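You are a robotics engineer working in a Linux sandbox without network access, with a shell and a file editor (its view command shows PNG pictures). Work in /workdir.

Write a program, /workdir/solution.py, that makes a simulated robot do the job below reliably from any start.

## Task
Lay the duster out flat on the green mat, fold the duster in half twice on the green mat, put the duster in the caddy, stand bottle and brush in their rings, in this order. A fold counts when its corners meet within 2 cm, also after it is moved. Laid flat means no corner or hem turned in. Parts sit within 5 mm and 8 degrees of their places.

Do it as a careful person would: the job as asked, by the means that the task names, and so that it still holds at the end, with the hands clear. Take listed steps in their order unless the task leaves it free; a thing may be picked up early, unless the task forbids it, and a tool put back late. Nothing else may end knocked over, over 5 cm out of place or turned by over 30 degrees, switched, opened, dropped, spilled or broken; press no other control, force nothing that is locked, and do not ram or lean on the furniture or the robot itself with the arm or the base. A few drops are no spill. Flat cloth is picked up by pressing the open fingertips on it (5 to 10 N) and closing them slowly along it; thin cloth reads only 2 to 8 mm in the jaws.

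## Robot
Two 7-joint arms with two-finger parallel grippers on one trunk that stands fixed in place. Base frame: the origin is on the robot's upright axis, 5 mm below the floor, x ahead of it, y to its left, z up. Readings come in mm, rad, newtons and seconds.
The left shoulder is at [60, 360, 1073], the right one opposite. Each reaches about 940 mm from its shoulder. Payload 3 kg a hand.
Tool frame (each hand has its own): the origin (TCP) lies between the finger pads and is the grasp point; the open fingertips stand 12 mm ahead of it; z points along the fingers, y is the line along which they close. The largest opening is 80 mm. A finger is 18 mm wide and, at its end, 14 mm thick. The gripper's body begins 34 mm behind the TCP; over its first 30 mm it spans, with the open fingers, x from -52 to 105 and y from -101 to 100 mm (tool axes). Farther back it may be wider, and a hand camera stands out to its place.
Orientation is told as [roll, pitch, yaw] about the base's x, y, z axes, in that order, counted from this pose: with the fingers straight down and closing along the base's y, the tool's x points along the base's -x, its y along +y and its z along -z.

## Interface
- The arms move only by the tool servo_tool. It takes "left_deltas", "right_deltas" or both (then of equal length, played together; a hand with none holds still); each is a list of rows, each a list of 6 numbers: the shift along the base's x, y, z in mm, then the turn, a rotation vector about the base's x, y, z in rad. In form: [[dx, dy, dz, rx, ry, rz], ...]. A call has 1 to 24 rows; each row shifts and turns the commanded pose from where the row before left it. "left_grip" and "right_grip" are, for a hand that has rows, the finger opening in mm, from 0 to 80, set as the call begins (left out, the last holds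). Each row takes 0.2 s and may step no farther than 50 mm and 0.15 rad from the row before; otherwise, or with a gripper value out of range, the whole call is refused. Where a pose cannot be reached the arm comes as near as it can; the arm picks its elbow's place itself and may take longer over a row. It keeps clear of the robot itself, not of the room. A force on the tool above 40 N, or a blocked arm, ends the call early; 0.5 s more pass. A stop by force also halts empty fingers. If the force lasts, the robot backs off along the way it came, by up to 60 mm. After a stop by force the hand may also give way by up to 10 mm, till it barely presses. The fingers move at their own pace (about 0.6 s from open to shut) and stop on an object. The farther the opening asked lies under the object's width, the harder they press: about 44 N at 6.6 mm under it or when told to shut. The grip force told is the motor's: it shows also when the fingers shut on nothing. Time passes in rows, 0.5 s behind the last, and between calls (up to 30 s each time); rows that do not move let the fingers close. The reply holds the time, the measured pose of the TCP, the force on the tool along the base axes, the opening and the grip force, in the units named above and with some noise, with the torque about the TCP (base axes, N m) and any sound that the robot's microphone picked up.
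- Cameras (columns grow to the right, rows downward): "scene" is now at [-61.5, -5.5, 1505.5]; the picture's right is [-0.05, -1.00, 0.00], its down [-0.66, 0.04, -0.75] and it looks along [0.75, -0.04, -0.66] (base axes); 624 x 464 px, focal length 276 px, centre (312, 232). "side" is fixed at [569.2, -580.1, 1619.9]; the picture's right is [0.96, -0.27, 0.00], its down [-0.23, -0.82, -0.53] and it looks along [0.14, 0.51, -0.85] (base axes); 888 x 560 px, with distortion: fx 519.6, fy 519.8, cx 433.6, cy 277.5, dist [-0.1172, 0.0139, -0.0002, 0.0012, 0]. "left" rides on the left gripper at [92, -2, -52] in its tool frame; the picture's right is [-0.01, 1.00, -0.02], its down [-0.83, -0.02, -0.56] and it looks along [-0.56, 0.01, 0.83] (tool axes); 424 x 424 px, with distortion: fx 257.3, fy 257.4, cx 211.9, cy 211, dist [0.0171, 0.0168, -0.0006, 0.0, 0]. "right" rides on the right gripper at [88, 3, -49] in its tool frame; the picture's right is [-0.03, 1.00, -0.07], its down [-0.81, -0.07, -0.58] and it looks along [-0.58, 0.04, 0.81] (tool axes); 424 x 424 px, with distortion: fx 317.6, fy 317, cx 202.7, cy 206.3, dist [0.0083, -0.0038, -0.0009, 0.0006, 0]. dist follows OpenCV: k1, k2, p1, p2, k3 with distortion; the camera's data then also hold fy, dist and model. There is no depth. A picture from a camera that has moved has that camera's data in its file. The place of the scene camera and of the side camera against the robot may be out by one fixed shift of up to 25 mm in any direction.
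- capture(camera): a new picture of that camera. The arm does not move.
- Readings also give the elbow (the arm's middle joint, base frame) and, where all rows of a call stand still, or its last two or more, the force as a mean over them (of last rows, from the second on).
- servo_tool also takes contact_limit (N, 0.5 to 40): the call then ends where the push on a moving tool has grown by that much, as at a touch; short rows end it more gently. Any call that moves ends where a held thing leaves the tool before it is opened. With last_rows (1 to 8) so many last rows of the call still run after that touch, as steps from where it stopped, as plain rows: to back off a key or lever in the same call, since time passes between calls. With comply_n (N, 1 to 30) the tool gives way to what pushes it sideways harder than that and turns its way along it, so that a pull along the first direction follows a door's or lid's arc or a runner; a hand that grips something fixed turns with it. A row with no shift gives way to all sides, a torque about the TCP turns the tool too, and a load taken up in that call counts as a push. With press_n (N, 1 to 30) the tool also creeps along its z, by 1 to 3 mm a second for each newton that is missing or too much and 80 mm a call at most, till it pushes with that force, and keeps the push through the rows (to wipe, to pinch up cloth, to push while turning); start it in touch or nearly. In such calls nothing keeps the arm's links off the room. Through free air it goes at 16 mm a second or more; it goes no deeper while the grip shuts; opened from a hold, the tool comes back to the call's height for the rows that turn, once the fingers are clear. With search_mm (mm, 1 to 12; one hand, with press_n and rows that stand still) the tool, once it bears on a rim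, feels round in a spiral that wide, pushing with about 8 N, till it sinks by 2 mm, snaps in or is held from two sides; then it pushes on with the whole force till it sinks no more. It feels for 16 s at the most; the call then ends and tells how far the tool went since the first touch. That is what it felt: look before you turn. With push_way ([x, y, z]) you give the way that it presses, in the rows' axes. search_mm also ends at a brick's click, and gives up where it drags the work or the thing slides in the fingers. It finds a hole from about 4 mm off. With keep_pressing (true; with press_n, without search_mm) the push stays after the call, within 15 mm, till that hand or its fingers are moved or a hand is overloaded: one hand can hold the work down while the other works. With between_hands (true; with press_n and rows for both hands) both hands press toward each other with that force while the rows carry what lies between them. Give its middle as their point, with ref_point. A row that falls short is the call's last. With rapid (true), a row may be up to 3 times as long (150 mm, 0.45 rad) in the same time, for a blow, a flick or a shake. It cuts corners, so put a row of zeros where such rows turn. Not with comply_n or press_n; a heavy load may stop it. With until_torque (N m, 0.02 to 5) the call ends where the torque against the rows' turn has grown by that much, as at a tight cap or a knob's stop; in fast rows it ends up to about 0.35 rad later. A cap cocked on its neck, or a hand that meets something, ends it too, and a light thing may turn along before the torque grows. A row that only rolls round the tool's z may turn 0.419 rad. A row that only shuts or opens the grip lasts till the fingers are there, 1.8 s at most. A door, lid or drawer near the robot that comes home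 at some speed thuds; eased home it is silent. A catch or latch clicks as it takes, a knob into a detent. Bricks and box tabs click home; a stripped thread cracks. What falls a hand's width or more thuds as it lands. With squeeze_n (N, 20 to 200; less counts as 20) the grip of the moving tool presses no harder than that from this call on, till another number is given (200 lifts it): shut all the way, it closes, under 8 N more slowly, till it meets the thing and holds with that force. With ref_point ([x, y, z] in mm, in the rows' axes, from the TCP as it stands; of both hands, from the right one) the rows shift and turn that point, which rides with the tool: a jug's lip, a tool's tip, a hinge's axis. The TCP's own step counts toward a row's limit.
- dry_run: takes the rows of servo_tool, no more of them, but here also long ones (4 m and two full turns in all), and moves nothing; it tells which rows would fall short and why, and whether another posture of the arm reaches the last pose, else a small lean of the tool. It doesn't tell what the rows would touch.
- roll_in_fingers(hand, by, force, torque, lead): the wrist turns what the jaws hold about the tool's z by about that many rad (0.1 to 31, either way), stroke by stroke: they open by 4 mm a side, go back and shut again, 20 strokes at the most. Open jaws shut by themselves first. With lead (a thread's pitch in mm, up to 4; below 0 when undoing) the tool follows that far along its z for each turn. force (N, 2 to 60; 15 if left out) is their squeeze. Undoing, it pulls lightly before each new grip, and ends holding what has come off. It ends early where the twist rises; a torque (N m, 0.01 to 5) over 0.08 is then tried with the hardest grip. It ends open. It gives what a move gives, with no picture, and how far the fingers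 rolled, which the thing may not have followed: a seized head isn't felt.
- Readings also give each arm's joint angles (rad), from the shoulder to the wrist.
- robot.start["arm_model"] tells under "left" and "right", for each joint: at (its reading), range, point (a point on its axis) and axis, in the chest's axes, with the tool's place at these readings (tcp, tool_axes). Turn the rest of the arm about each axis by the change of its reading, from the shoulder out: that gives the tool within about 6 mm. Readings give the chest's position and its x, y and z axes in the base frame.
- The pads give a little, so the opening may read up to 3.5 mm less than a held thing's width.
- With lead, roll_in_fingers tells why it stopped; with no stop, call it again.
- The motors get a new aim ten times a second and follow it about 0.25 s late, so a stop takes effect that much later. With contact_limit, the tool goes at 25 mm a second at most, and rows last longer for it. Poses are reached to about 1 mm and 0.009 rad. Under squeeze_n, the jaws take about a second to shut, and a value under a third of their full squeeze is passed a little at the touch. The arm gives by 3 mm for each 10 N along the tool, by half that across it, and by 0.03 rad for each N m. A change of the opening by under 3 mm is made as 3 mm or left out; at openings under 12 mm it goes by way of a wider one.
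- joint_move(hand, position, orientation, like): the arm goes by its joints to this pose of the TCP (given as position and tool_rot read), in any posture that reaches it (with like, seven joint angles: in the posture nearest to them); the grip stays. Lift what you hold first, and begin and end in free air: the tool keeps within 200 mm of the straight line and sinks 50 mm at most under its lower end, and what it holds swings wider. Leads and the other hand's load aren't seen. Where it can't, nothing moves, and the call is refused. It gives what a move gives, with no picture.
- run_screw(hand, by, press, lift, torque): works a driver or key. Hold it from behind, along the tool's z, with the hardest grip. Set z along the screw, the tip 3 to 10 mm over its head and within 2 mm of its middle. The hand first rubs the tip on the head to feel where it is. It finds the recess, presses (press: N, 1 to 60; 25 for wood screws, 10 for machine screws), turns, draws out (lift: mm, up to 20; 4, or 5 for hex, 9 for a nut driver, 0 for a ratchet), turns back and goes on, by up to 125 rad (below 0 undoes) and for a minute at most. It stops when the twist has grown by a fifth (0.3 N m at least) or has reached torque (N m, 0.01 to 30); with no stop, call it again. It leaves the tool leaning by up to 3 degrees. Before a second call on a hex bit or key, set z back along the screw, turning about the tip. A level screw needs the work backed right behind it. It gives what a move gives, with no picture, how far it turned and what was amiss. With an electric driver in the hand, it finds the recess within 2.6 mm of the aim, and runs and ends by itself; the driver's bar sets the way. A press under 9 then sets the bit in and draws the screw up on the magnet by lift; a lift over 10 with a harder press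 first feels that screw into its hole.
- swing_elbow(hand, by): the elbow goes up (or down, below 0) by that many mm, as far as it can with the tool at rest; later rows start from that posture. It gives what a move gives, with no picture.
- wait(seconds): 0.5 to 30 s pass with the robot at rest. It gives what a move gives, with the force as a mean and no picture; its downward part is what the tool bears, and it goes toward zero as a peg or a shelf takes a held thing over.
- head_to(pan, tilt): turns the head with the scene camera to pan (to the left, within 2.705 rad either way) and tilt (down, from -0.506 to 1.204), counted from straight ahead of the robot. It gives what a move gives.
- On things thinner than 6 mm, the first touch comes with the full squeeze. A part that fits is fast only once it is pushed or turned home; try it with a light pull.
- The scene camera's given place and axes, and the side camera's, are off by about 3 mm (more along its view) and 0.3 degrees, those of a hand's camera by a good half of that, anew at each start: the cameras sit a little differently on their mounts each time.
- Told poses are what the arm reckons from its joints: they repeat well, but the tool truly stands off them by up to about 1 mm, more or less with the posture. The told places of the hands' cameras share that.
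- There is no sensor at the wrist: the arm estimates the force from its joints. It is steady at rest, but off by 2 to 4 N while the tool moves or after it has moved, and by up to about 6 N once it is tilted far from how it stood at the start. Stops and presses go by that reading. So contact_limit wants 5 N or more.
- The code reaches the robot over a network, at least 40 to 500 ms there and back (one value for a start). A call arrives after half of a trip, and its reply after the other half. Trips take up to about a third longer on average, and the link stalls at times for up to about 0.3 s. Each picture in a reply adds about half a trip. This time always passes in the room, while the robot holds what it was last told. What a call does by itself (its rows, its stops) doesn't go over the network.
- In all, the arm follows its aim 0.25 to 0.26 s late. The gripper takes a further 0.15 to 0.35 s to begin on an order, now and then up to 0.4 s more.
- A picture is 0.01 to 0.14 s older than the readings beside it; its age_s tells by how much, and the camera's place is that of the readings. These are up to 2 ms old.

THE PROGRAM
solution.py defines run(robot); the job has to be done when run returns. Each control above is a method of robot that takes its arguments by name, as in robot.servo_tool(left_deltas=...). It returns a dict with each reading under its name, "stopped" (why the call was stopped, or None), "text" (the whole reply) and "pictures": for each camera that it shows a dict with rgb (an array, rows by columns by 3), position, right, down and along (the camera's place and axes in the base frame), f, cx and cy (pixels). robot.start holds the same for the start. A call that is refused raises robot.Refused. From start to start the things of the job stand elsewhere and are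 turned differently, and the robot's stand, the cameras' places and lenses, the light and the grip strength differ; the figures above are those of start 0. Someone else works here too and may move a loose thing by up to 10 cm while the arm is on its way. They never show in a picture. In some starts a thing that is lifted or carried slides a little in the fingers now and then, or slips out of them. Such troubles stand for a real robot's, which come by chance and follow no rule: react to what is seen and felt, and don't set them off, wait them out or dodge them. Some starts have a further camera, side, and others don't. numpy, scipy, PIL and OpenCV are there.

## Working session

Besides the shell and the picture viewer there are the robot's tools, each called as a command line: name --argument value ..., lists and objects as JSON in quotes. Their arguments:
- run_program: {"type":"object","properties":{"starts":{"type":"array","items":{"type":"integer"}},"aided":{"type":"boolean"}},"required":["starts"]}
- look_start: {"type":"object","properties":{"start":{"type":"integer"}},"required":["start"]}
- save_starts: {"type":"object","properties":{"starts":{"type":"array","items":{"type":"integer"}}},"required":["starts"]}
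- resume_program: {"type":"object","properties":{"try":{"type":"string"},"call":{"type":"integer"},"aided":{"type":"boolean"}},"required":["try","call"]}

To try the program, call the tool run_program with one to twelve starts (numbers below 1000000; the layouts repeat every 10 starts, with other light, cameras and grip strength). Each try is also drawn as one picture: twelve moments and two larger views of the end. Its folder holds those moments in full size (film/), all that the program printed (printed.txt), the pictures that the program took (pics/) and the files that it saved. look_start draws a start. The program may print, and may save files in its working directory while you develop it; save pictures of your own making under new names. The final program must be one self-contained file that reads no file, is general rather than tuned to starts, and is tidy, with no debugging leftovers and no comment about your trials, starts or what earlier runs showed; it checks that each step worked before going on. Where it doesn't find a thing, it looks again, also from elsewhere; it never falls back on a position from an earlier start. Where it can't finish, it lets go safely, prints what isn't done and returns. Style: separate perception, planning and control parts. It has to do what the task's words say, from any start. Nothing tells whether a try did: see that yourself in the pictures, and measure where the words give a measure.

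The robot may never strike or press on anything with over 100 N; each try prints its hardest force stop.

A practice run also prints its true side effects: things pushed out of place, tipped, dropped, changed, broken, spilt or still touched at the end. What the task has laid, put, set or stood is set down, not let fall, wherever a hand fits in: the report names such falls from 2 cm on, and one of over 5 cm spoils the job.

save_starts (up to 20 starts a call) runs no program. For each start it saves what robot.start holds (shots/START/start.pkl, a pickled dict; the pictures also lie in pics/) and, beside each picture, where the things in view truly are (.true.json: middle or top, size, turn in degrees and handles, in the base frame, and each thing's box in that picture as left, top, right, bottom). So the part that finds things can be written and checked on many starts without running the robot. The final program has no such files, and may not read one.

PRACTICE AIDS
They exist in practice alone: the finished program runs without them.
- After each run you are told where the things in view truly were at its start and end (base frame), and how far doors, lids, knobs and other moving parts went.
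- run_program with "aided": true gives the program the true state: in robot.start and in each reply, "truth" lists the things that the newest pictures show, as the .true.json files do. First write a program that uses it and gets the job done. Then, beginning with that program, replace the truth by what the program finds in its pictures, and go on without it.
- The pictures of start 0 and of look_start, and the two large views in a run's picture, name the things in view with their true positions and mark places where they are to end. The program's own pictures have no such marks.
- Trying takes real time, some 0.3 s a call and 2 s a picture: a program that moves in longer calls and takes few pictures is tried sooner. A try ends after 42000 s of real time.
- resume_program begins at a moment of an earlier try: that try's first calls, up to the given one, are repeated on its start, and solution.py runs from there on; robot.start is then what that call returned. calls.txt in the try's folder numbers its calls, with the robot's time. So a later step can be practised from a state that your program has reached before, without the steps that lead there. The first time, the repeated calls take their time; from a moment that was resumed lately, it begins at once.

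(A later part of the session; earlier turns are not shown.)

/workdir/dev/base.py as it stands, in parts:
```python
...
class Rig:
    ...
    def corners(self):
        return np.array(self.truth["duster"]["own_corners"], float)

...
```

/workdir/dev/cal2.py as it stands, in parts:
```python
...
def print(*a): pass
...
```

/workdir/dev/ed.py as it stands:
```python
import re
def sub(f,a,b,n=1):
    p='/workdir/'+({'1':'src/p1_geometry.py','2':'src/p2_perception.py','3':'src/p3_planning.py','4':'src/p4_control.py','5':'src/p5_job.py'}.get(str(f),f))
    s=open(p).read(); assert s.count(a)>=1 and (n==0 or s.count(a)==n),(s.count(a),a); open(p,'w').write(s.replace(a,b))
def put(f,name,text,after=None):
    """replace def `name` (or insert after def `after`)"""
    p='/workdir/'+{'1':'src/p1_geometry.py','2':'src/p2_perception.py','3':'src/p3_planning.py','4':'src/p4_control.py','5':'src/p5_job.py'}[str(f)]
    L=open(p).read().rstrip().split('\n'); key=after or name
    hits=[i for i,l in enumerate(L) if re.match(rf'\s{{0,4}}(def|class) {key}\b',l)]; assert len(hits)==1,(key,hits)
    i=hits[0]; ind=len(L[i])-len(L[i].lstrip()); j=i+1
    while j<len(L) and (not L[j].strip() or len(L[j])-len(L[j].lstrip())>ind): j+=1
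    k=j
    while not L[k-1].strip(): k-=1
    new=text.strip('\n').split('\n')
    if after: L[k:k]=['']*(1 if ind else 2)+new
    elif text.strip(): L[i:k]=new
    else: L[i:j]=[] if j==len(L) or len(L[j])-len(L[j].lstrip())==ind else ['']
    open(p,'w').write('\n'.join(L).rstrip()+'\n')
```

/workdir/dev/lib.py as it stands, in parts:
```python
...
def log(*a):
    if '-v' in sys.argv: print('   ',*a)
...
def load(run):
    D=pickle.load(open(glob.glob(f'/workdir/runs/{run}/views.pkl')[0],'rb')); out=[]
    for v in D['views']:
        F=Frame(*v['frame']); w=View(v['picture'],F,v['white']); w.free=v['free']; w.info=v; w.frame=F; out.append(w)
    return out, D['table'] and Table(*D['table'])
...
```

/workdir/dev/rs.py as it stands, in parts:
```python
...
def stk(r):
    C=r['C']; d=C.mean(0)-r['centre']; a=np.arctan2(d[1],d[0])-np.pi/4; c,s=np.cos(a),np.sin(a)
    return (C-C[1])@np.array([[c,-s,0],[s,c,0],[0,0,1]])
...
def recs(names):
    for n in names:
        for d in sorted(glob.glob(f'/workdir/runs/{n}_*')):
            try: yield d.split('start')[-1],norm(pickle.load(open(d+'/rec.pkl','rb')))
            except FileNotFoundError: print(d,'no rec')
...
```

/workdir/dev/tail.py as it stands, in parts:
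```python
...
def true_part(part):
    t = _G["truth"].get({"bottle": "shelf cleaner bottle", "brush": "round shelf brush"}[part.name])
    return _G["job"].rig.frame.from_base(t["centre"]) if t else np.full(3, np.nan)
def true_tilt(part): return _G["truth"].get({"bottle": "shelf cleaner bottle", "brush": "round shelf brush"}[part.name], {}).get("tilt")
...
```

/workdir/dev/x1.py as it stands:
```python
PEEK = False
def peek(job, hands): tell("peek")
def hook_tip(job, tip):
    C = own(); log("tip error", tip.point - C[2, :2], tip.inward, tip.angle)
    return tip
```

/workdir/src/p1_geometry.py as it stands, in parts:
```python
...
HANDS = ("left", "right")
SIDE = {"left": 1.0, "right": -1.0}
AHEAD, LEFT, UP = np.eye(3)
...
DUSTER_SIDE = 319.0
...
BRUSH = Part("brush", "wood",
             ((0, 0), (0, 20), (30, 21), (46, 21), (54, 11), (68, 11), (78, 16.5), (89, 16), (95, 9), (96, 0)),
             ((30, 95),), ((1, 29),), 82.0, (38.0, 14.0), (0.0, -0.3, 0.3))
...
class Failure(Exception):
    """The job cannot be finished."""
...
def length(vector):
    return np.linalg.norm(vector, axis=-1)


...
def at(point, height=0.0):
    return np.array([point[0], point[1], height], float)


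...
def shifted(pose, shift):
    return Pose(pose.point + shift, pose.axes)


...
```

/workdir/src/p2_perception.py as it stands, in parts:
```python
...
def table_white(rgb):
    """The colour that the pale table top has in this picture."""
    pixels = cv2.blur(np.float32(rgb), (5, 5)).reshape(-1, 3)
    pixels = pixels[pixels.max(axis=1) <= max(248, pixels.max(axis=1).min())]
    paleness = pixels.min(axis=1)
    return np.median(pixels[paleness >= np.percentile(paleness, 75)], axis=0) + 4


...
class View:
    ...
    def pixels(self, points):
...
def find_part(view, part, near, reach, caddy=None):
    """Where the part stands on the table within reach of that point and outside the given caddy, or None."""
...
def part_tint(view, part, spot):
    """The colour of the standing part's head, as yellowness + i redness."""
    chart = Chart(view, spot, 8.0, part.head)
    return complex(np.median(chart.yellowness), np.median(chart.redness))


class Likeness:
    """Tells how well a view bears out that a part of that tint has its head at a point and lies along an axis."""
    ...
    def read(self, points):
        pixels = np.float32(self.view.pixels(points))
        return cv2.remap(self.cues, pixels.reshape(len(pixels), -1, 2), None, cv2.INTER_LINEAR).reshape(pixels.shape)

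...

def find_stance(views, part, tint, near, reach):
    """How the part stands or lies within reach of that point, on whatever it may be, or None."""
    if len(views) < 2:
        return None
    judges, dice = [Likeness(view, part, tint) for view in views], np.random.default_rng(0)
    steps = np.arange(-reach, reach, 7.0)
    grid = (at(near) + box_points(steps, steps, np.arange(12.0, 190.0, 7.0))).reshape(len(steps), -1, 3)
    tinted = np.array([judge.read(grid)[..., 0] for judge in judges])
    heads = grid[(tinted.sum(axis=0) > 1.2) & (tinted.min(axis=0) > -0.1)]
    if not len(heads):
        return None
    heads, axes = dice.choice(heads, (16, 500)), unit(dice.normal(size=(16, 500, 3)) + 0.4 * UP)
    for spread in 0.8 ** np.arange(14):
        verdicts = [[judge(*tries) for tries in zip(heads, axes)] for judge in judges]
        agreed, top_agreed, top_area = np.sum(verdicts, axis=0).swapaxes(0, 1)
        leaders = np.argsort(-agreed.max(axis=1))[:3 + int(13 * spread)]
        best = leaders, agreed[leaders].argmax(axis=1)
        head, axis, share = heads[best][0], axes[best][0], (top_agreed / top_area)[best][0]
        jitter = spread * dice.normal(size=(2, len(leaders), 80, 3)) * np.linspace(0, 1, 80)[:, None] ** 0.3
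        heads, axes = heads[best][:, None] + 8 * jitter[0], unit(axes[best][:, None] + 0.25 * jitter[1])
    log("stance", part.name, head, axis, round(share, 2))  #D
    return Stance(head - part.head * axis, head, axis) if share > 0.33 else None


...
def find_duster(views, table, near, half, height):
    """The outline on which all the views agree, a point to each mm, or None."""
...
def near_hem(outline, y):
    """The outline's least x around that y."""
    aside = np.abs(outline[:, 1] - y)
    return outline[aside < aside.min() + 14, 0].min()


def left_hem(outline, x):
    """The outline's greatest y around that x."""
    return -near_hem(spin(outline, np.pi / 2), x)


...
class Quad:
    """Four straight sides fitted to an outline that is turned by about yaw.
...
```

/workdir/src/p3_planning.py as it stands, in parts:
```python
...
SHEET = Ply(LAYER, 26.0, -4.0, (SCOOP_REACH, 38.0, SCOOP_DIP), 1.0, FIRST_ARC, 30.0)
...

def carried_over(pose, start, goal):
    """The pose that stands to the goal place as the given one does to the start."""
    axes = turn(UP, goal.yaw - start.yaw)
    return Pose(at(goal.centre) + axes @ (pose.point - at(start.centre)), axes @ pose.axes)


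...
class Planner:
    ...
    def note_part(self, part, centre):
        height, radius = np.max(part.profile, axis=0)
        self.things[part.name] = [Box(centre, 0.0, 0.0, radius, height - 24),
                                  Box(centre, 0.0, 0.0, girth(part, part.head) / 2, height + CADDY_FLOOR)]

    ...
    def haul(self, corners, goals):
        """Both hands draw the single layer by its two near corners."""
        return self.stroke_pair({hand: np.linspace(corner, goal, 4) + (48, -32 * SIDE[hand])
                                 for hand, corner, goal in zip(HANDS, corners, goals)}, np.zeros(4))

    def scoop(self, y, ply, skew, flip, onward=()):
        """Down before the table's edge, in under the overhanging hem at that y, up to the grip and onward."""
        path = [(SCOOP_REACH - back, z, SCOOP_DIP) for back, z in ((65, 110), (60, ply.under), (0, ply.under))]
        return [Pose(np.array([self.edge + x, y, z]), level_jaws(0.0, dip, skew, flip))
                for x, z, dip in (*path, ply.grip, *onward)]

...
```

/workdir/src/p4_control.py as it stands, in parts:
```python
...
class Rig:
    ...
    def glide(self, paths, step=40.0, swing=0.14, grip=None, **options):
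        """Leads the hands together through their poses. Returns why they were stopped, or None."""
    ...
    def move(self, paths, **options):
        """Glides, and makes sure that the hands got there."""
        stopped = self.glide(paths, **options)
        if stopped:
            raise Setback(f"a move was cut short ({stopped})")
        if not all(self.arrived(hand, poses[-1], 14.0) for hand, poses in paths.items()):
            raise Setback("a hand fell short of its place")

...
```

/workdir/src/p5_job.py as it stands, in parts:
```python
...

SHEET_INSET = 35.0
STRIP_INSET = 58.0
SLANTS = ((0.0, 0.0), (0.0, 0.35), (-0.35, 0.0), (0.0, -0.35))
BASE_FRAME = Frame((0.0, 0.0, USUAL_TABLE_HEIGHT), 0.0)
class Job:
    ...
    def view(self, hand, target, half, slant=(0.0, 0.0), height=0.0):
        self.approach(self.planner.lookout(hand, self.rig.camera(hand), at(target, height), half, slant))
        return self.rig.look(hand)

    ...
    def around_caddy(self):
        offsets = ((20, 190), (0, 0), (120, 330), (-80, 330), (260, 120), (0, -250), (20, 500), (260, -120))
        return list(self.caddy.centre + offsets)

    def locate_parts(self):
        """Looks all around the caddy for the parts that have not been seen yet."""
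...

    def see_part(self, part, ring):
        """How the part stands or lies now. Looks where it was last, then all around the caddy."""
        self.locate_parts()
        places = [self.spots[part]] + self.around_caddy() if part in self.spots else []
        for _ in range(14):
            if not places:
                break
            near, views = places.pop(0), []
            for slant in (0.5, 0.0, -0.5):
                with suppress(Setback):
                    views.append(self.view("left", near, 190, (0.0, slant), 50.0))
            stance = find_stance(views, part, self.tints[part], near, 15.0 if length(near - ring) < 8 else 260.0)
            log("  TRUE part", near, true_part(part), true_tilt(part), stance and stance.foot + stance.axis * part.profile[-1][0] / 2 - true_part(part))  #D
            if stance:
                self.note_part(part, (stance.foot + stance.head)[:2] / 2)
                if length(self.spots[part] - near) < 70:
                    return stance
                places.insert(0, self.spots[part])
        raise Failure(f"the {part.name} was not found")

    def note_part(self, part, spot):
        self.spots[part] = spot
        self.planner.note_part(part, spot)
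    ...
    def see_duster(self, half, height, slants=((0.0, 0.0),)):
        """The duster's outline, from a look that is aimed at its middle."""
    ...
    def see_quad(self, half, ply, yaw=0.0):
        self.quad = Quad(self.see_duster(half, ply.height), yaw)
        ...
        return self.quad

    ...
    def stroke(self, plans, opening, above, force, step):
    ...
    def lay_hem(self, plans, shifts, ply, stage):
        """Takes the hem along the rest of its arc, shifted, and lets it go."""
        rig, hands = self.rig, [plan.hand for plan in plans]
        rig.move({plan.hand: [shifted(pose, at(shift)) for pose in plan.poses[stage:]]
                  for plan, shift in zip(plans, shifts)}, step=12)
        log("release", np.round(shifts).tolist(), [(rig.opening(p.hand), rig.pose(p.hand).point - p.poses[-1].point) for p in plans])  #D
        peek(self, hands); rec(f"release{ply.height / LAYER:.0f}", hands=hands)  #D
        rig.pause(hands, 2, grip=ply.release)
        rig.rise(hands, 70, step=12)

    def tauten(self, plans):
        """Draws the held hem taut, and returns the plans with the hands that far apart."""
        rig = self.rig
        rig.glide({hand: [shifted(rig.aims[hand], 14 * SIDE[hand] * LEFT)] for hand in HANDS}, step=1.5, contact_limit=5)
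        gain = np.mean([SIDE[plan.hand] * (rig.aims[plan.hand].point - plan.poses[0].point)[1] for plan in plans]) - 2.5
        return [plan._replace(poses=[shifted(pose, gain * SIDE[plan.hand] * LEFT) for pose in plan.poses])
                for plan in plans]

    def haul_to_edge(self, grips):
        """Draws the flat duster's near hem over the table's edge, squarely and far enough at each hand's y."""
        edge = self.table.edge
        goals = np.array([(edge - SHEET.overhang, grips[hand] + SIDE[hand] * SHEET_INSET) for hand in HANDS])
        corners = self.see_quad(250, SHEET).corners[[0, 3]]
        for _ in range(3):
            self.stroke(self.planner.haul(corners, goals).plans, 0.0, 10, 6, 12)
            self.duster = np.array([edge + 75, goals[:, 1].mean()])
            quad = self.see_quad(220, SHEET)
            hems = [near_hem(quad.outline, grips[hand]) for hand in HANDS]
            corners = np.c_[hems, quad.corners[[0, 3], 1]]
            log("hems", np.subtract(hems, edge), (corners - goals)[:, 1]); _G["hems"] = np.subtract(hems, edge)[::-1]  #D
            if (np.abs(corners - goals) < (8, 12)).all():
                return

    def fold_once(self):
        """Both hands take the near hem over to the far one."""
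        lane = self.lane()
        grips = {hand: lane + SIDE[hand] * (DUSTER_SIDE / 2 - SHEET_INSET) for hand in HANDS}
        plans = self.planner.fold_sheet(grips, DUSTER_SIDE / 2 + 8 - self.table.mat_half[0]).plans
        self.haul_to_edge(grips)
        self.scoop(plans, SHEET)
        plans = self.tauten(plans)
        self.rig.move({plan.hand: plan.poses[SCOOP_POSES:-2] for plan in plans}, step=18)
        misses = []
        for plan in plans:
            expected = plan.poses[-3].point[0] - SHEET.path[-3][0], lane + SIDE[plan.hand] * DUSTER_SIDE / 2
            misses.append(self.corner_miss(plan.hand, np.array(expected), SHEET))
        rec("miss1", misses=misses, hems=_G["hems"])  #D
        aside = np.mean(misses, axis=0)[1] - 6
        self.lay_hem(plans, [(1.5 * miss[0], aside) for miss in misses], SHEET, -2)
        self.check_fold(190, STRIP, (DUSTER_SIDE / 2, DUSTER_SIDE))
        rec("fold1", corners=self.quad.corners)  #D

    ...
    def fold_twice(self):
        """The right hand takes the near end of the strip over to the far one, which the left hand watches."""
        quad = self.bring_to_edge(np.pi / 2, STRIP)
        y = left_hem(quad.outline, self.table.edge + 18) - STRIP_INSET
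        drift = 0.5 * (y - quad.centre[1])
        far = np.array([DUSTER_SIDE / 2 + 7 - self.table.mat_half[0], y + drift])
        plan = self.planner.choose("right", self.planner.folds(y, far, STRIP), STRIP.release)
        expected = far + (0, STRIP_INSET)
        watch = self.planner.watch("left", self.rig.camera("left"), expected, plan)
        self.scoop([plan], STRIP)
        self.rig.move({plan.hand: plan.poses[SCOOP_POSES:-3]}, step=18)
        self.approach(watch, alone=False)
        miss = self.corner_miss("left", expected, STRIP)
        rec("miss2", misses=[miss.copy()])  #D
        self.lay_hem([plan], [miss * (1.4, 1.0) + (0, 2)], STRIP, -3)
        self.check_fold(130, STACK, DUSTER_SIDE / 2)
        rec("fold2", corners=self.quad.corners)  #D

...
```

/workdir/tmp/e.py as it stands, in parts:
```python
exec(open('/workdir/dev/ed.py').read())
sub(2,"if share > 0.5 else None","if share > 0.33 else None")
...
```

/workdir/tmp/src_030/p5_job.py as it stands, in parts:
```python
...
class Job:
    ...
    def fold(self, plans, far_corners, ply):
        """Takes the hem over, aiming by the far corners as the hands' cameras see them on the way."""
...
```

```bash
cd /workdir && cat > dev/nc2.py <<'EOF'
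exec(open('/workdir/dev/lib.py').read()); __name__='x'; exec(open('/workdir/dev/rs.py').read())
rows=[]
for n in sys.argv[1:]:
  for s,r in recs([n]):
    if 'fold1' not in r: continue
    V,T=load(f'{n}_start{s}'); k=r['scoop1']['view']-1; v=V[k]; m=r['miss1']; lane=np.mean([r['scoop1']['pose'][h][0][1] for h in HANDS])
    o=find_duster([v],T,np.array([T.edge+75,lane]),280.,SHEET.height); q=Quad(o); Y=lambda q:np.mean([q['pose'][h][0][1] for h in HANDS])
    mid=lambda x:(left_hem(o[o[:,1]>lane],x)-left_hem(o[o[:,1]<lane]*(1,-1),x))/2-lane
    rows.append([q.corners[[0,3],1].mean()-lane,mid(T.edge+5),mid(T.edge+18),mid(T.edge+40),m['C'][[0,3],1].mean()-Y(m),r['fold1']['C'][[0,3],1].mean()-Y(r['release1'])])
D=np.array(rows)
for i,k in enumerate(['quad','5','18','40']): print(k,*[f"{nm} {np.mean(t-D[:,i]):.1f}±{np.std(t-D[:,i]):.1f} (of {t.std():.1f}) slope {np.polyfit(D[:,i],t,1)[0]:.2f}" for nm,t in (('held',D[:,4]),('land',D[:,5]))])
EOF
python dev/nc2.py 042 044 047 049 050; cat > dev/reg4.py <<'EOF'
import sys; __name__='x'; exec(open('/workdir/dev/rs.py').read())
rows=[]
for n in sys.argv[1:]:
  for s,r in recs([n]):
    if 'fold2' not in r: continue
    C=r['fold1']['C']; f=stk(r['fold2']); p,A=r['release2']['pose']['right']; p0=r['miss2']['pose']['right'][0]; m=r['miss2']['misses'][0]; nn=A[:,1]*np.sign(A[0,1])
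    rows.append([1,m[0],p[0]-p0[0]-175-m[0],(np.arctan2(np.hypot(*nn[:2]),nn[2])-1.9)*10,(C[[0,3],1]-C[[1,2],1]).mean()+6,C[3,0]-C[2,0]-2,C[0,0]-C[1,0]-2,r['edge2']['err'][0],f[0,0],f[3,0],f[2,0]])
D=np.array(rows); np.set_printoptions(precision=2); print('1 mx extra dip gy gl gr err; sd',D.std(0))
for k in (8,9,10):
    c=np.linalg.lstsq(D[:,:8],D[:,k],rcond=None)[0]; print(c,np.std(D[:,k]-D[:,:8]@c).round(1))
EOF
python dev/reg4.py 042 044 047 049 050
```

```text
quad held 1.4±3.7 (of 4.3) slope 0.95 land 1.7±3.0 (of 3.7) slope 0.95
5 held 0.8±2.9 (of 4.3) slope 1.30 land 1.2±2.4 (of 3.7) slope 1.10
18 held 1.4±3.0 (of 4.3) slope 1.29 land 1.7±2.6 (of 3.7) slope 1.06
40 held 1.4±3.3 (of 4.3) slope 1.25 land 1.8±2.8 (of 3.7) slope 1.05
1 mx extra dip gy gl gr err; sd [0.   6.47 2.85 1.18 4.57 4.03 6.44 2.02 4.32 5.52 6.54]
[ 6.07 -0.06 -0.08 -0.18 -0.98 -0.12  0.13 -0.07] 1.3
[ 6.52  0.07 -0.2   1.01 -0.54 -0.41  0.54 -0.61] 4.5
[ 3.66  0.08 -0.04  1.36 -1.35 -0.01  0.34 -0.33] 4.0
```

```bash
cd /workdir && python - <<'EOF'
exec(open('dev/ed.py').read())
put(2,'left_hem','''
def side_hem(outline, x, side):
    """The y of the outline's left (side 1) or right (side -1) border around that x."""
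    return -side * near_hem(outline[:, ::-1] * (-side, 1), x)
''')
sub(5,"left_hem(quad.outline, self.table.edge + 18)",'side_hem(quad.outline, self.table.edge + 18, SIDE["left"])')
sub(5,"[miss * (1.4, 1.0) + (0, 2)]","[miss * (1.25, 1.0)]")
put(3,'shifted_plan','''
def shifted_plan(plan, shift):
    return plan._replace(poses=[shifted(pose, shift) for pose in plan.poses])
''',after='carried_over')
put(5,'tauten','''
    def tauten(self, plans):
        """Draws the held hem taut, and returns the plans with the hands that far apart."""
        rig, outward = self.rig, {hand: SIDE[hand] * LEFT for hand in HANDS}
        rig.glide({hand: [shifted(rig.aims[hand], 14 * outward[hand])] for hand in HANDS}, step=1.5, contact_limit=5)
        gain = np.mean([(rig.aims[plan.hand].point - plan.poses[0].point) @ outward[plan.hand] for plan in plans])
        return [shifted_plan(plan, (gain - 2.5) * outward[plan.hand]) for plan in plans]
''')
put(5,'haul_to_edge','''
    def haul_to_edge(self, grips):
        """Draws the flat duster's near hem over the table's edge, far enough at each hand's y.

        Returns how far to the left of the hands the hem then lies.
        """
        edge = self.table.edge
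        goals = np.array([(edge - SHEET.overhang, grips[hand] + SIDE[hand] * SHEET_INSET) for hand in HANDS])
        corners = self.see_quad(250, SHEET).corners[[0, 3]]
        for _ in range(3):
            self.stroke(self.planner.haul(corners, goals).plans, 0.0, 10, 6, 12)
            self.duster = np.array([edge + 75, goals[:, 1].mean()])
            outline = self.see_duster(220, SHEET.height)
            corners = np.array([(near_hem(outline, grips[hand]), side_hem(outline, edge + 5, SIDE[hand]))
                                for hand in HANDS])
            log("hems", corners[:, 0] - edge, (corners - goals)[:, 1]); _G["hems"] = corners[::-1, 0] - edge  #D
            if (np.abs(corners - goals) < (7, 12)).all():
                break
        return (corners - goals)[:, 1].mean().clip(-12, 12)
''')
sub(5,"""        self.haul_to_edge(grips)
        self.scoop(plans, SHEET)""","""        offset = self.haul_to_edge(grips)
        plans, lane = [shifted_plan(plan, offset * LEFT) for plan in plans], lane + offset
        self.scoop(plans, SHEET)""")
sub(5,"np.mean(misses, axis=0)[1] - 6","np.mean(misses, axis=0)[1] - SHEET_LAP")
sub(5,"SHEET_INSET = 35.0\n","SHEET_INSET = 35.0\nSHEET_LAP = 7.5  # The upper layer is laid this far aside, as it will take the shorter way round the second fold.\n")
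sub(5,"""        rig.move({plan.hand: [shifted(pose, at(shift)) for pose in plan.poses[stage:]]
                  for plan, shift in zip(plans, shifts)}, step=12)""","""        rig.move({plan.hand: shifted_plan(plan, at(shift)).poses[stage:] for plan, shift in zip(plans, shifts)}, step=12)""")
EOF
python dev/build.py dev/x1.py; grep -E "hems" runs/050_start139/log.txt; cat > dev/t10.py <<'EOF'
exec(open('/workdir/dev/lib.py').read())
V,T=load('047_start118'); ims=[]
C=[v for v in V if 522<v.info['t']<530 and v.info['camera']=='left'][-3:]
for v in V:
    if v.info['camera']=='left' and v.info['t']<420:
        s=find_part(v,BRUSH,np.array([-75,469.]),30.)
        if s is not None: tint=part_tint(v,BRUSH,s); print(v.info['t'],s,np.round(tint,2),v.white); first=v; break
for v,s in [(first,s)]+[(v,np.array([137.2,266.2])) for v in C]:
    print(np.round(part_tint(v,BRUSH,s),2),v.white,table_white(v.picture['rgb'])); c=np.int32(v.pixels(at(s,60))); ims.append(cv2.resize(cv2.getRectSubPix(v.picture['rgb'],(110,110),tuple(map(float,c))),(330,330)))
cv2.imwrite('/workdir/tmp/hv.png',np.hstack(ims)[...,::-1])
EOF
python dev/t10.py
```

```text
1914 lines
[ 176/170.4] hems [-18. -22.] [3.  2.5]
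[ 198/192.7] hems [-22.  -16.9] [-1.   0.4]
[ 221/214.3] hems [-17. -15.] [-0.6  3.8]
30.8 [-75.58 467.31] (0.33+0.27j) [154.04 148.44 134.04]
(0.33+0.27j) [154.04 148.44 134.04] [154.04 148.44 134.04]
(0.34+0.28j) [143.36 138.   124.24] [142.92 137.28 122.64]
(0.35+0.27j) [143.36 138.   124.24] [154.96 149.12 134.  ]
(0.37+0.28j) [143.36 138.   124.24] [150.84 145.   130.28]
```

View /workdir/tmp/hv.png

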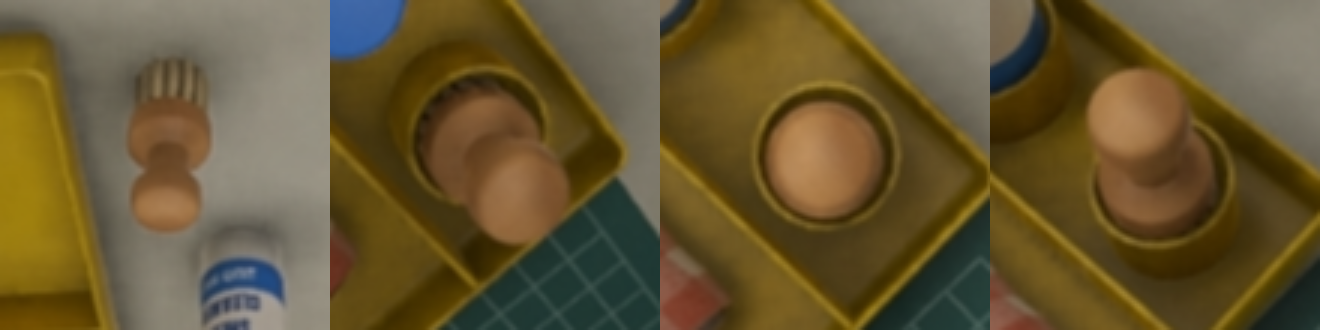

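```bash
cd /workdir && cat > dev/t10.py <<'EOF'
exec(open('/workdir/dev/lib.py').read()); sys.argv.append('-v')
V,T=load('047_start118')
C=[v for v in V if 522<v.info['t']<530 and v.info['camera']=='left'][-3:]
L=open('/workdir/runs/047_start118/log.txt').read().splitlines(); l=[x for x in L if 'part brush' in x][0]; print(l); t=float(l[l.index('/')+1:l.index(']')])
v=min(V,key=lambda v:abs(v.info['t']-t)); s=find_part(v,BRUSH,np.array([-75,469.]),30.); tint=part_tint(v,BRUSH,s); print(np.round(tint,2),v.white)
for tt in (tint,0.33+0.27j): find_stance(C,BRUSH,tt,np.array([136.5,267.1]),15.)
J=[Likeness(v,BRUSH,tint) for v in C]
cv2.imwrite('/workdir/tmp/hv.png',np.hstack([cv2.resize(cv2.getRectSubPix(np.uint8(127+127*j.cues[...,0]),(110,110),tuple(map(float,j.view.pixels(at((137,266),60))))),(220,220)) for j in J]))
EOF
python dev/t10.py; cat > dev/nc3.py <<'EOF'
exec(open('/workdir/dev/lib.py').read()); __name__='x'; exec(open('/workdir/dev/rs.py').read())
rows=[]
for n in sys.argv[1:]:
  for s,r in recs([n]):
    if 'fold1' not in r: continue
    V,T=load(f'{n}_start{s}'); v=V[r['scoop1']['view']-1]; m=r['miss1']; lane=np.mean([r['scoop1']['pose'][h][0][1] for h in HANDS])
    o=find_duster([v],T,np.array([T.edge+75,lane]),280.,SHEET.height)
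    for k,(h,i) in enumerate((('right',0),('left',3))):
        y=r['scoop1']['pose'][h][0][1]
        rows.append([k,near_hem(o,y)-T.edge,-near_hem(o*(-1,1),y)-T.edge-DUSTER_SIDE,r['scoop1']['pose'][h][0][0]-r['scoop1']['C'][i,0] if 0 else m['C'][i,2]-m['pose'][h][0][2],m['misses'][k][0],int(s)])
D=np.array(rows); np.save('/workdir/tmp/h.npy',D)
for k in (0,1):
    d=D[D[:,0]==k]; print(d.mean(0)[1:5],d.std(0)[1:5]); print(np.corrcoef(d[:,1:5].T)[:2].round(2))
print(D[D[:,1]>-20.5].round().astype(int).tolist())
EOF
python dev/nc3.py 042 044 047 049 050
```

```text
[ 525/340.8] part brush [(0.76, array([-76.5, 469.7]))]
    part brush [(0.75, array([-76.42, 469.69]))]
(0.32+0.29j) [143.36 138.   124.24]
    stance brush [137.57 267.12  89.66] [-0.05 -0.03  1.  ] 0.26
    stance brush [136.91 267.37  90.86] [-0.06 -0.02  1.  ] 0.41
[-25.3 -37.   14.1  -5. ] [ 3.1 22.2  4.8  5.9]
[[ 1.  -0.3  0.1 -0.2]
 [-0.3  1.  -0.   0. ]]
[-22.8 -22.6  11.8  -4.3] [ 1.8 10.3  4.9  5.9]
[[ 1.  -0.  -0.6  0.1]
 [-0.   1.  -0.1  0.2]]
[[0, -13, -92, 26, -19, 125], [1, -19, -13, 4, 4, 131], [1, -20, -15, 7, 2, 134], [1, -20, -20, 6, 5, 135], [1, -19, -14, 8, 1, 136], [0, -15, -36, 15, -8, 139], [1, -17, -43, -2, -20, 139]]
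```

View /workdir/tmp/hv.png

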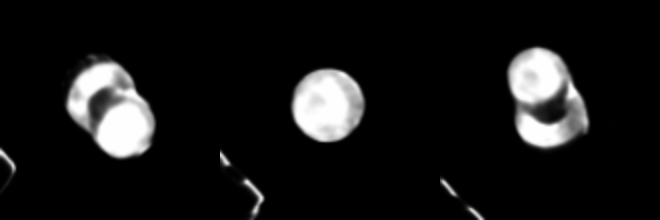

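```bash
cd /workdir && python - <<'EOF'
exec(open('dev/ed.py').read())
sub(2,'''def find_stance(views, part, tint, near, reach):
    """How the part stands or lies within reach of that point, on whatever it may be, or None."""''','''def find_stance(views, part, tint, near, reach, certainty):
    """How the part stands or lies within reach of that point, or None if the views agree by less than certainty."""''')
sub(2,"if share > 0.33 else None","if share > certainty else None")
put(5,'see_part','''
    def see_part(self, part, ring):
        """How the part stands or lies now. Looks where it was last, then all around the caddy."""
        self.locate_parts()
        places = [self.spots[part]] + self.around_caddy() if part in self.spots else []
        for certainty, near in product((0.33, 0.12), places):
            for _ in range(3):
                views = []
                for slant in (0.5, 0.0, -0.5):
                    with suppress(Setback):
                        views.append(self.view("left", near, 190, (0.0, slant), 50.0))
                search = (15.0, 0.0) if length(near - ring) < 8 else (260.0, certainty)
                stance = find_stance(views, part, self.tints[part], near, *search)
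                log("  TRUE part", near, true_part(part), true_tilt(part), stance and stance.foot + stance.axis * part.profile[-1][0] / 2 - true_part(part))  #D
                if stance is None:
                    break
                self.note_part(part, (stance.foot + stance.head)[:2] / 2)
                if length(self.spots[part] - near) < 70:
                    return stance
                near = self.spots[part]
        raise Failure(f"the {part.name} was not found")
''')
sub(5,"""        for _ in range(3):
            self.stroke(self.planner.haul(""","""        for slack in (7, 12, 12):
            self.stroke(self.planner.haul(""")
sub(5,"< (7, 12)).all()","< (slack, 12)).all()")
EOF
python dev/build.py dev/x1.py
```

```text
1915 lines
```

run_program --starts '[140,141,142,143,144,145,146,147,148,149]' --aided true

```text
start 140: the program ran to its end; ended at 530 s after 238 calls; force stops 1, the hardest at 42 N; side effects: none; picture: runs/051_start140/film.png
truly, at the start (base frame, mm): duster middle [757.0, -393.0, 763.0], its own corners [[747.0, -414.0, 747.0], [868.0, -434.0, 748.0], [732.0, -291.0, 749.0], [609.0, -460.0, 749.0]], 36% lying open; green mat top [772.0, -140.0, 745.0], turned -85.0 degrees; caddy top [666.0, 158.0, 749.0], turned -84.0 degrees; caddy middle [706.0, 162.0, 765.0], turned -84.0 degrees; shelf cleaner bottle middle [794.0, 369.0, 816.0], turned -98.0 degrees; round shelf brush middle [667.0, 312.0, 793.0], turned -75.0 degrees
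truly, at the end (base frame, mm): duster middle [664.0, 156.0, 763.0], its own corners [[612.0, 67.0, 758.0], [609.0, 71.0, 752.0], [613.0, 84.0, 769.0], [599.0, 80.0, 764.0]], 24% lying open; green mat top [772.0, -140.0, 745.0], turned -85.0 degrees; caddy top [666.0, 158.0, 749.0], turned -84.0 degrees; caddy middle [706.0, 162.0, 765.0], turned -84.0 degrees; shelf cleaner bottle middle [803.0, 222.0, 820.0], turned -109.0 degrees; round shelf brush middle [812.0, 123.0, 797.0], turned -82.0 degrees
truly, parts that move: ceiling light switch turns from -7 (shut) to 7 (open) degrees: 7 at the start, 7 to 7 on the way, 7 at the end; shelf light switch turns from -7 (shut) to 7 (open) degrees: 7 at the start, 7 to 7 on the way, 7 at the end

start 141: the program ran to its end; ended at 526 s after 242 calls; force stops 0; side effects: none; picture: runs/051_start141/film.png
truly, at the start (base frame, mm): duster middle [824.0, -272.0, 763.0], its own corners [[815.0, -294.0, 745.0], [937.0, -311.0, 745.0], [765.0, -173.0, 747.0], [689.0, -323.0, 748.0]], 32% lying open; green mat top [754.0, 8.0, 742.0], turned -80.0 degrees; caddy top [721.0, 304.0, 746.0], turned -60.0 degrees; caddy middle [755.0, 324.0, 762.0], turned -60.0 degrees; shelf cleaner bottle middle [732.0, 488.0, 813.0], turned -61.0 degrees; round shelf brush middle [619.0, 444.0, 790.0], turned -88.0 degrees
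truly, at the end (base frame, mm): duster middle [714.0, 302.0, 760.0], its own corners [[684.0, 198.0, 750.0], [683.0, 215.0, 749.0], [699.0, 203.0, 765.0], [692.0, 193.0, 756.0]], 25% lying open; green mat top [754.0, 8.0, 742.0], turned -80.0 degrees; caddy top [721.0, 304.0, 746.0], turned -60.0 degrees; caddy middle [755.0, 324.0, 762.0], turned -60.0 degrees; shelf cleaner bottle middle [821.0, 417.0, 817.0], turned -90.0 degrees; round shelf brush middle [868.0, 333.0, 794.0], turned -80.0 degrees
truly, parts that move: ceiling light switch turns from -7 (shut) to 7 (open) degrees: 7 at the start, 7 to 7 on the way, 7 at the end

start 142: the program ran to its end; ended at 726 s after 293 calls; force stops 0; side effects: none; picture: runs/051_start142/film.png
truly, at the start (base frame, mm): duster middle [795.0, -375.0, 764.0], its own corners [[777.0, -391.0, 747.0], [872.0, -480.0, 748.0], [825.0, -267.0, 749.0], [646.0, -338.0, 750.0]], 34% lying open; green mat top [766.0, -156.0, 745.0], turned -94.0 degrees; caddy top [714.0, 167.0, 749.0], turned -95.0 degrees; caddy middle [754.0, 163.0, 765.0], turned -95.0 degrees; shelf cleaner bottle middle [860.0, 314.0, 816.0], turned -81.0 degrees; round shelf brush middle [728.0, 339.0, 793.0], turned -88.0 degrees
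truly, at the end (base frame, mm): duster middle [703.0, 160.0, 763.0], its own corners [[623.0, 100.0, 757.0], [628.0, 88.0, 752.0], [627.0, 98.0, 769.0], [621.0, 93.0, 763.0]], 24% lying open; green mat top [766.0, -156.0, 745.0], turned -94.0 degrees; caddy top [714.0, 167.0, 749.0], turned -95.0 degrees; caddy middle [754.0, 163.0, 765.0], turned -95.0 degrees; shelf cleaner bottle middle [861.0, 202.0, 820.0], turned -89.0 degrees; round shelf brush middle [852.0, 103.0, 797.0], turned -107.0 degrees; shelf light switch middle [598.0, -751.0, 1148.0], turned to 7.0 degrees (shut -7.0, open 7.0); ceiling light switch middle [625.0, -753.0, 1148.0], turned to 7.0 degrees (shut -7.0, open 7.0)
truly, parts that move: shelf light switch turns from -7 (shut) to 7 (open) degrees: 7 at the start, 7 to 7 on the way, 7 at the end; ceiling light switch turns from -7 (shut) to 7 (open) degrees: 7 at the start, 7 to 7 on the way, 7 at the end

start 143: the program ran to its end; ended at 564 s after 245 calls; force stops 0; side effects: none; picture: runs/051_start143/film.png
truly, at the start (base frame, mm): duster middle [597.0, -685.0, 766.0], its own corners [[579.0, -695.0, 751.0], [664.0, -781.0, 749.0], [639.0, -544.0, 752.0], [443.0, -654.0, 751.0]], 34% lying open; green mat top [666.0, -400.0, 747.0], turned -98.0 degrees; caddy top [678.0, -126.0, 751.0], turned -76.0 degrees; caddy middle [716.0, -116.0, 767.0], turned -76.0 degrees; shelf cleaner bottle middle [786.0, 93.0, 818.0], turned -71.0 degrees; round shelf brush middle [681.0, 102.0, 795.0], turned -79.0 degrees
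truly, at the end (base frame, mm): duster middle [679.0, -122.0, 766.0], its own corners [[633.0, -216.0, 756.0], [645.0, -210.0, 753.0], [626.0, -211.0, 769.0], [625.0, -210.0, 763.0]], 24% lying open; green mat top [666.0, -400.0, 747.0], turned -98.0 degrees; caddy top [678.0, -126.0, 751.0], turned -76.0 degrees; caddy middle [716.0, -116.0, 767.0], turned -76.0 degrees; shelf cleaner bottle middle [803.0, -42.0, 822.0], turned -79.0 degrees; round shelf brush middle [828.0, -141.0, 799.0], turned -96.0 degrees
truly, parts that move: ceiling light switch turns from -7 (shut) to 7 (open) degrees: 7 at the start, 7 to 7 on the way, 7 at the end; shelf light switch turns from -7 (shut) to 7 (open) degrees: 7 at the start, 7 to 7 on the way, 7 at the end

start 144: the program ran to its end; ended at 574 s after 240 calls; force stops 0; side effects: none; picture: runs/051_start144/film.png
truly, at the start (base frame, mm): duster middle [687.0, -403.0, 756.0], its own corners [[671.0, -418.0, 742.0], [751.0, -511.0, 742.0], [724.0, -240.0, 744.0], [542.0, -360.0, 743.0]], 42% lying open; green mat top [748.0, -194.0, 739.0], turned -96.0 degrees; caddy top [718.0, 86.0, 743.0], turned -72.0 degrees; caddy middle [756.0, 99.0, 759.0], turned -72.0 degrees; shelf cleaner bottle middle [854.0, 301.0, 810.0], turned -112.0 degrees; round shelf brush middle [746.0, 310.0, 787.0], turned -135.0 degrees; shelf light switch middle [558.0, -782.0, 1142.0], turned to 7.0 degrees (shut -7.0, open 7.0); ceiling light switch middle [584.0, -785.0, 1142.0], turned to 7.0 degrees (shut -7.0, open 7.0)
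truly, at the end (base frame, mm): duster middle [721.0, 80.0, 757.0], its own corners [[664.0, -10.0, 754.0], [683.0, -14.0, 746.0], [673.0, -11.0, 766.0], [670.0, -12.0, 761.0]], 25% lying open; green mat top [748.0, -194.0, 739.0], turned -96.0 degrees; caddy top [718.0, 86.0, 743.0], turned -72.0 degrees; caddy middle [756.0, 98.0, 759.0], turned -72.0 degrees; shelf cleaner bottle middle [837.0, 177.0, 814.0], turned -121.0 degrees; round shelf brush middle [869.0, 82.0, 791.0], turned -121.0 degrees; ceiling light switch middle [584.0, -785.0, 1142.0], turned to 7.0 degrees (shut -7.0, open 7.0)
truly, parts that move: shelf light switch turns from -7 (shut) to 7 (open) degrees: 7 at the start, 7 to 7 on the way, 7 at the end; ceiling light switch turns from -7 (shut) to 7 (open) degrees: 7 at the start, 7 to 7 on the way, 7 at the end

start 145: the program ran to its end; ended at 598 s after 245 calls; force stops 0; side effects: none; picture: runs/051_start145/film.png
truly, at the start (base frame, mm): duster middle [831.0, -393.0, 756.0], its own corners [[811.0, -406.0, 739.0], [896.0, -488.0, 739.0], [844.0, -273.0, 741.0], [685.0, -360.0, 741.0]], 33% lying open; green mat top [770.0, -208.0, 736.0], turned -89.0 degrees; caddy top [757.0, 81.0, 740.0], turned -79.0 degrees; caddy middle [796.0, 88.0, 756.0], turned -79.0 degrees; shelf cleaner bottle middle [813.0, 277.0, 807.0], turned -110.0 degrees; round shelf brush middle [689.0, 265.0, 784.0], turned -75.0 degrees
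truly, at the end (base frame, mm): duster middle [628.0, -110.0, 740.0], its own corners [[520.0, -165.0, 671.0], [555.0, -167.0, 660.0], [635.0, -8.0, 739.0], [615.0, -44.0, 742.0]], 33% lying open; green mat top [770.0, -208.0, 736.0], turned -89.0 degrees; caddy top [807.0, 110.0, 740.0], turned -79.0 degrees; caddy middle [847.0, 117.0, 756.0], turned -79.0 degrees; shelf cleaner bottle middle [813.0, 277.0, 807.0], turned -110.0 degrees; round shelf brush middle [689.0, 265.0, 784.0], turned -75.0 degrees
truly, parts that move: ceiling light switch turns from -7 (shut) to 7 (open) degrees: 7 at the start, 7 to 7 on the way, 7 at the end; shelf light switch turns from -7 (shut) to 7 (open) degrees: 7 at the start, 7 to 7 on the way, 7 at the end
Not done, as the fold came out crooked: fold it twice, put it in the caddy, stand the bottle in its ring, stand the brush in its ring.

start 146: the program ran to its end; ended at 640 s after 291 calls; force stops 0; side effects: none; picture: runs/051_start146/film.png
truly, at the start (base frame, mm): duster middle [766.0, -407.0, 751.0], its own corners [[746.0, -419.0, 734.0], [843.0, -494.0, 734.0], [769.0, -278.0, 735.0], [604.0, -402.0, 736.0]], 34% lying open; green mat top [775.0, -153.0, 731.0], turned -90.0 degrees; caddy top [710.0, 172.0, 735.0], turned -90.0 degrees; caddy middle [750.0, 172.0, 751.0], turned -90.0 degrees; shelf cleaner bottle middle [845.0, 346.0, 802.0], turned -115.0 degrees; round shelf brush middle [703.0, 339.0, 779.0], turned -67.0 degrees
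truly, at the end (base frame, mm): duster middle [702.0, 165.0, 749.0], its own corners [[620.0, 100.0, 746.0], [628.0, 90.0, 738.0], [631.0, 98.0, 758.0], [623.0, 98.0, 753.0]], 25% lying open; green mat top [775.0, -153.0, 731.0], turned -90.0 degrees; caddy top [710.0, 172.0, 735.0], turned -90.0 degrees; caddy middle [750.0, 172.0, 751.0], turned -90.0 degrees; shelf cleaner bottle middle [853.0, 220.0, 806.0], turned -124.0 degrees; round shelf brush middle [851.0, 120.0, 783.0], turned -85.0 degrees; shelf light switch middle [650.0, -759.0, 1134.0], turned to 7.0 degrees (shut -7.0, open 7.0)
truly, parts that move: shelf light switch turns from -7 (shut) to 7 (open) degrees: 7 at the start, 7 to 7 on the way, 7 at the end; ceiling light switch turns from -7 (shut) to 7 (open) degrees: 7 at the start, 7 to 7 on the way, 7 at the end

start 147: the program ran to its end; ended at 520 s after 234 calls; force stops 0; side effects: none; picture: runs/051_start147/film.png
truly, at the start (base frame, mm): duster middle [817.0, -388.0, 759.0], its own corners [[807.0, -412.0, 742.0], [927.0, -447.0, 742.0], [790.0, -278.0, 744.0], [664.0, -430.0, 744.0]], 35% lying open; green mat top [762.0, -110.0, 740.0], turned -84.0 degrees; caddy top [655.0, 175.0, 743.0], turned -81.0 degrees; caddy middle [694.0, 181.0, 759.0], turned -81.0 degrees; shelf cleaner bottle middle [783.0, 353.0, 810.0], turned -99.0 degrees; round shelf brush middle [633.0, 378.0, 787.0], turned -112.0 degrees
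truly, at the end (base frame, mm): duster middle [649.0, 174.0, 758.0], its own corners [[580.0, 97.0, 751.0], [593.0, 94.0, 746.0], [591.0, 87.0, 764.0], [587.0, 85.0, 759.0]], 24% lying open; green mat top [762.0, -110.0, 740.0], turned -84.0 degrees; caddy top [655.0, 175.0, 743.0], turned -81.0 degrees; caddy middle [694.0, 181.0, 759.0], turned -81.0 degrees; shelf cleaner bottle middle [788.0, 245.0, 814.0], turned -107.0 degrees; round shelf brush middle [802.0, 149.0, 791.0], turned -124.0 degrees; shelf light switch middle [700.0, -724.0, 1142.0], turned to 7.0 degrees (shut -7.0, open 7.0)
truly, parts that move: shelf light switch turns from -7 (shut) to 7 (open) degrees: 7 at the start, 7 to 7 on the way, 7 at the end; ceiling light switch turns from -7 (shut) to 7 (open) degrees: 7 at the start, 7 to 7 on the way, 7 at the end

start 148: the program ran to its end; ended at 534 s after 229 calls; force stops 0; side effects: none; picture: runs/051_start148/film.png
truly, at the start (base frame, mm): duster middle [813.0, -329.0, 762.0], its own corners [[803.0, -354.0, 745.0], [920.0, -368.0, 745.0], [783.0, -219.0, 746.0], [662.0, -387.0, 747.0]], 35% lying open; green mat top [752.0, -72.0, 742.0], turned -85.0 degrees; caddy top [723.0, 235.0, 746.0], turned -83.0 degrees; caddy middle [763.0, 240.0, 762.0], turned -83.0 degrees; shelf cleaner bottle middle [771.0, 434.0, 813.0], turned -61.0 degrees; round shelf brush middle [642.0, 387.0, 790.0], turned -78.0 degrees
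truly, at the end (base frame, mm): duster middle [717.0, 235.0, 759.0], its own corners [[644.0, 162.0, 755.0], [658.0, 152.0, 749.0], [660.0, 151.0, 765.0], [659.0, 144.0, 760.0]], 25% lying open; green mat top [752.0, -72.0, 742.0], turned -85.0 degrees; caddy top [723.0, 235.0, 746.0], turned -83.0 degrees; caddy middle [763.0, 240.0, 762.0], turned -83.0 degrees; shelf cleaner bottle middle [858.0, 302.0, 817.0], turned -71.0 degrees; round shelf brush middle [872.0, 203.0, 794.0], turned -94.0 degrees

start 149: the program ran to its end; ended at 646 s after 272 calls; force stops 0; side effects: none; picture: runs/051_start149/film.png
truly, at the start (base frame, mm): duster middle [689.0, -484.0, 767.0], its own corners [[679.0, -502.0, 752.0], [801.0, -534.0, 752.0], [644.0, -389.0, 752.0], [542.0, -527.0, 754.0]], 34% lying open; green mat top [719.0, -251.0, 749.0], turned -100.0 degrees; caddy top [740.0, 66.0, 753.0], turned -107.0 degrees; caddy middle [778.0, 54.0, 769.0], turned -107.0 degrees; shelf cleaner bottle middle [866.0, 224.0, 820.0], turned -104.0 degrees; round shelf brush middle [769.0, 231.0, 797.0], turned -86.0 degrees
truly, at the end (base frame, mm): duster middle [740.0, 57.0, 766.0], its own corners [[656.0, -10.0, 761.0], [664.0, -9.0, 756.0], [658.0, 15.0, 774.0], [656.0, -3.0, 770.0]], 23% lying open; green mat top [719.0, -251.0, 749.0], turned -100.0 degrees; caddy top [740.0, 66.0, 753.0], turned -107.0 degrees; caddy middle [778.0, 54.0, 769.0], turned -107.0 degrees; shelf cleaner bottle middle [892.0, 71.0, 824.0], turned -113.0 degrees; round shelf brush middle [862.0, -26.0, 801.0], turned -99.0 degrees; shelf light switch middle [492.0, -825.0, 1152.0], turned to 7.0 degrees (shut -7.0, open 7.0); ceiling light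 switch middle [519.0, -830.0, 1152.0], turned to 7.0 degrees (shut -7.0, open 7.0)
truly, parts that move: shelf light switch turns from -7 (shut) to 7 (open) degrees: 7 at the start, 7 to 7 on the way, 7 at the end; ceiling light switch turns from -7 (shut) to 7 (open) degrees: 7 at the start, 7 to 7 on the way, 7 at the end
```

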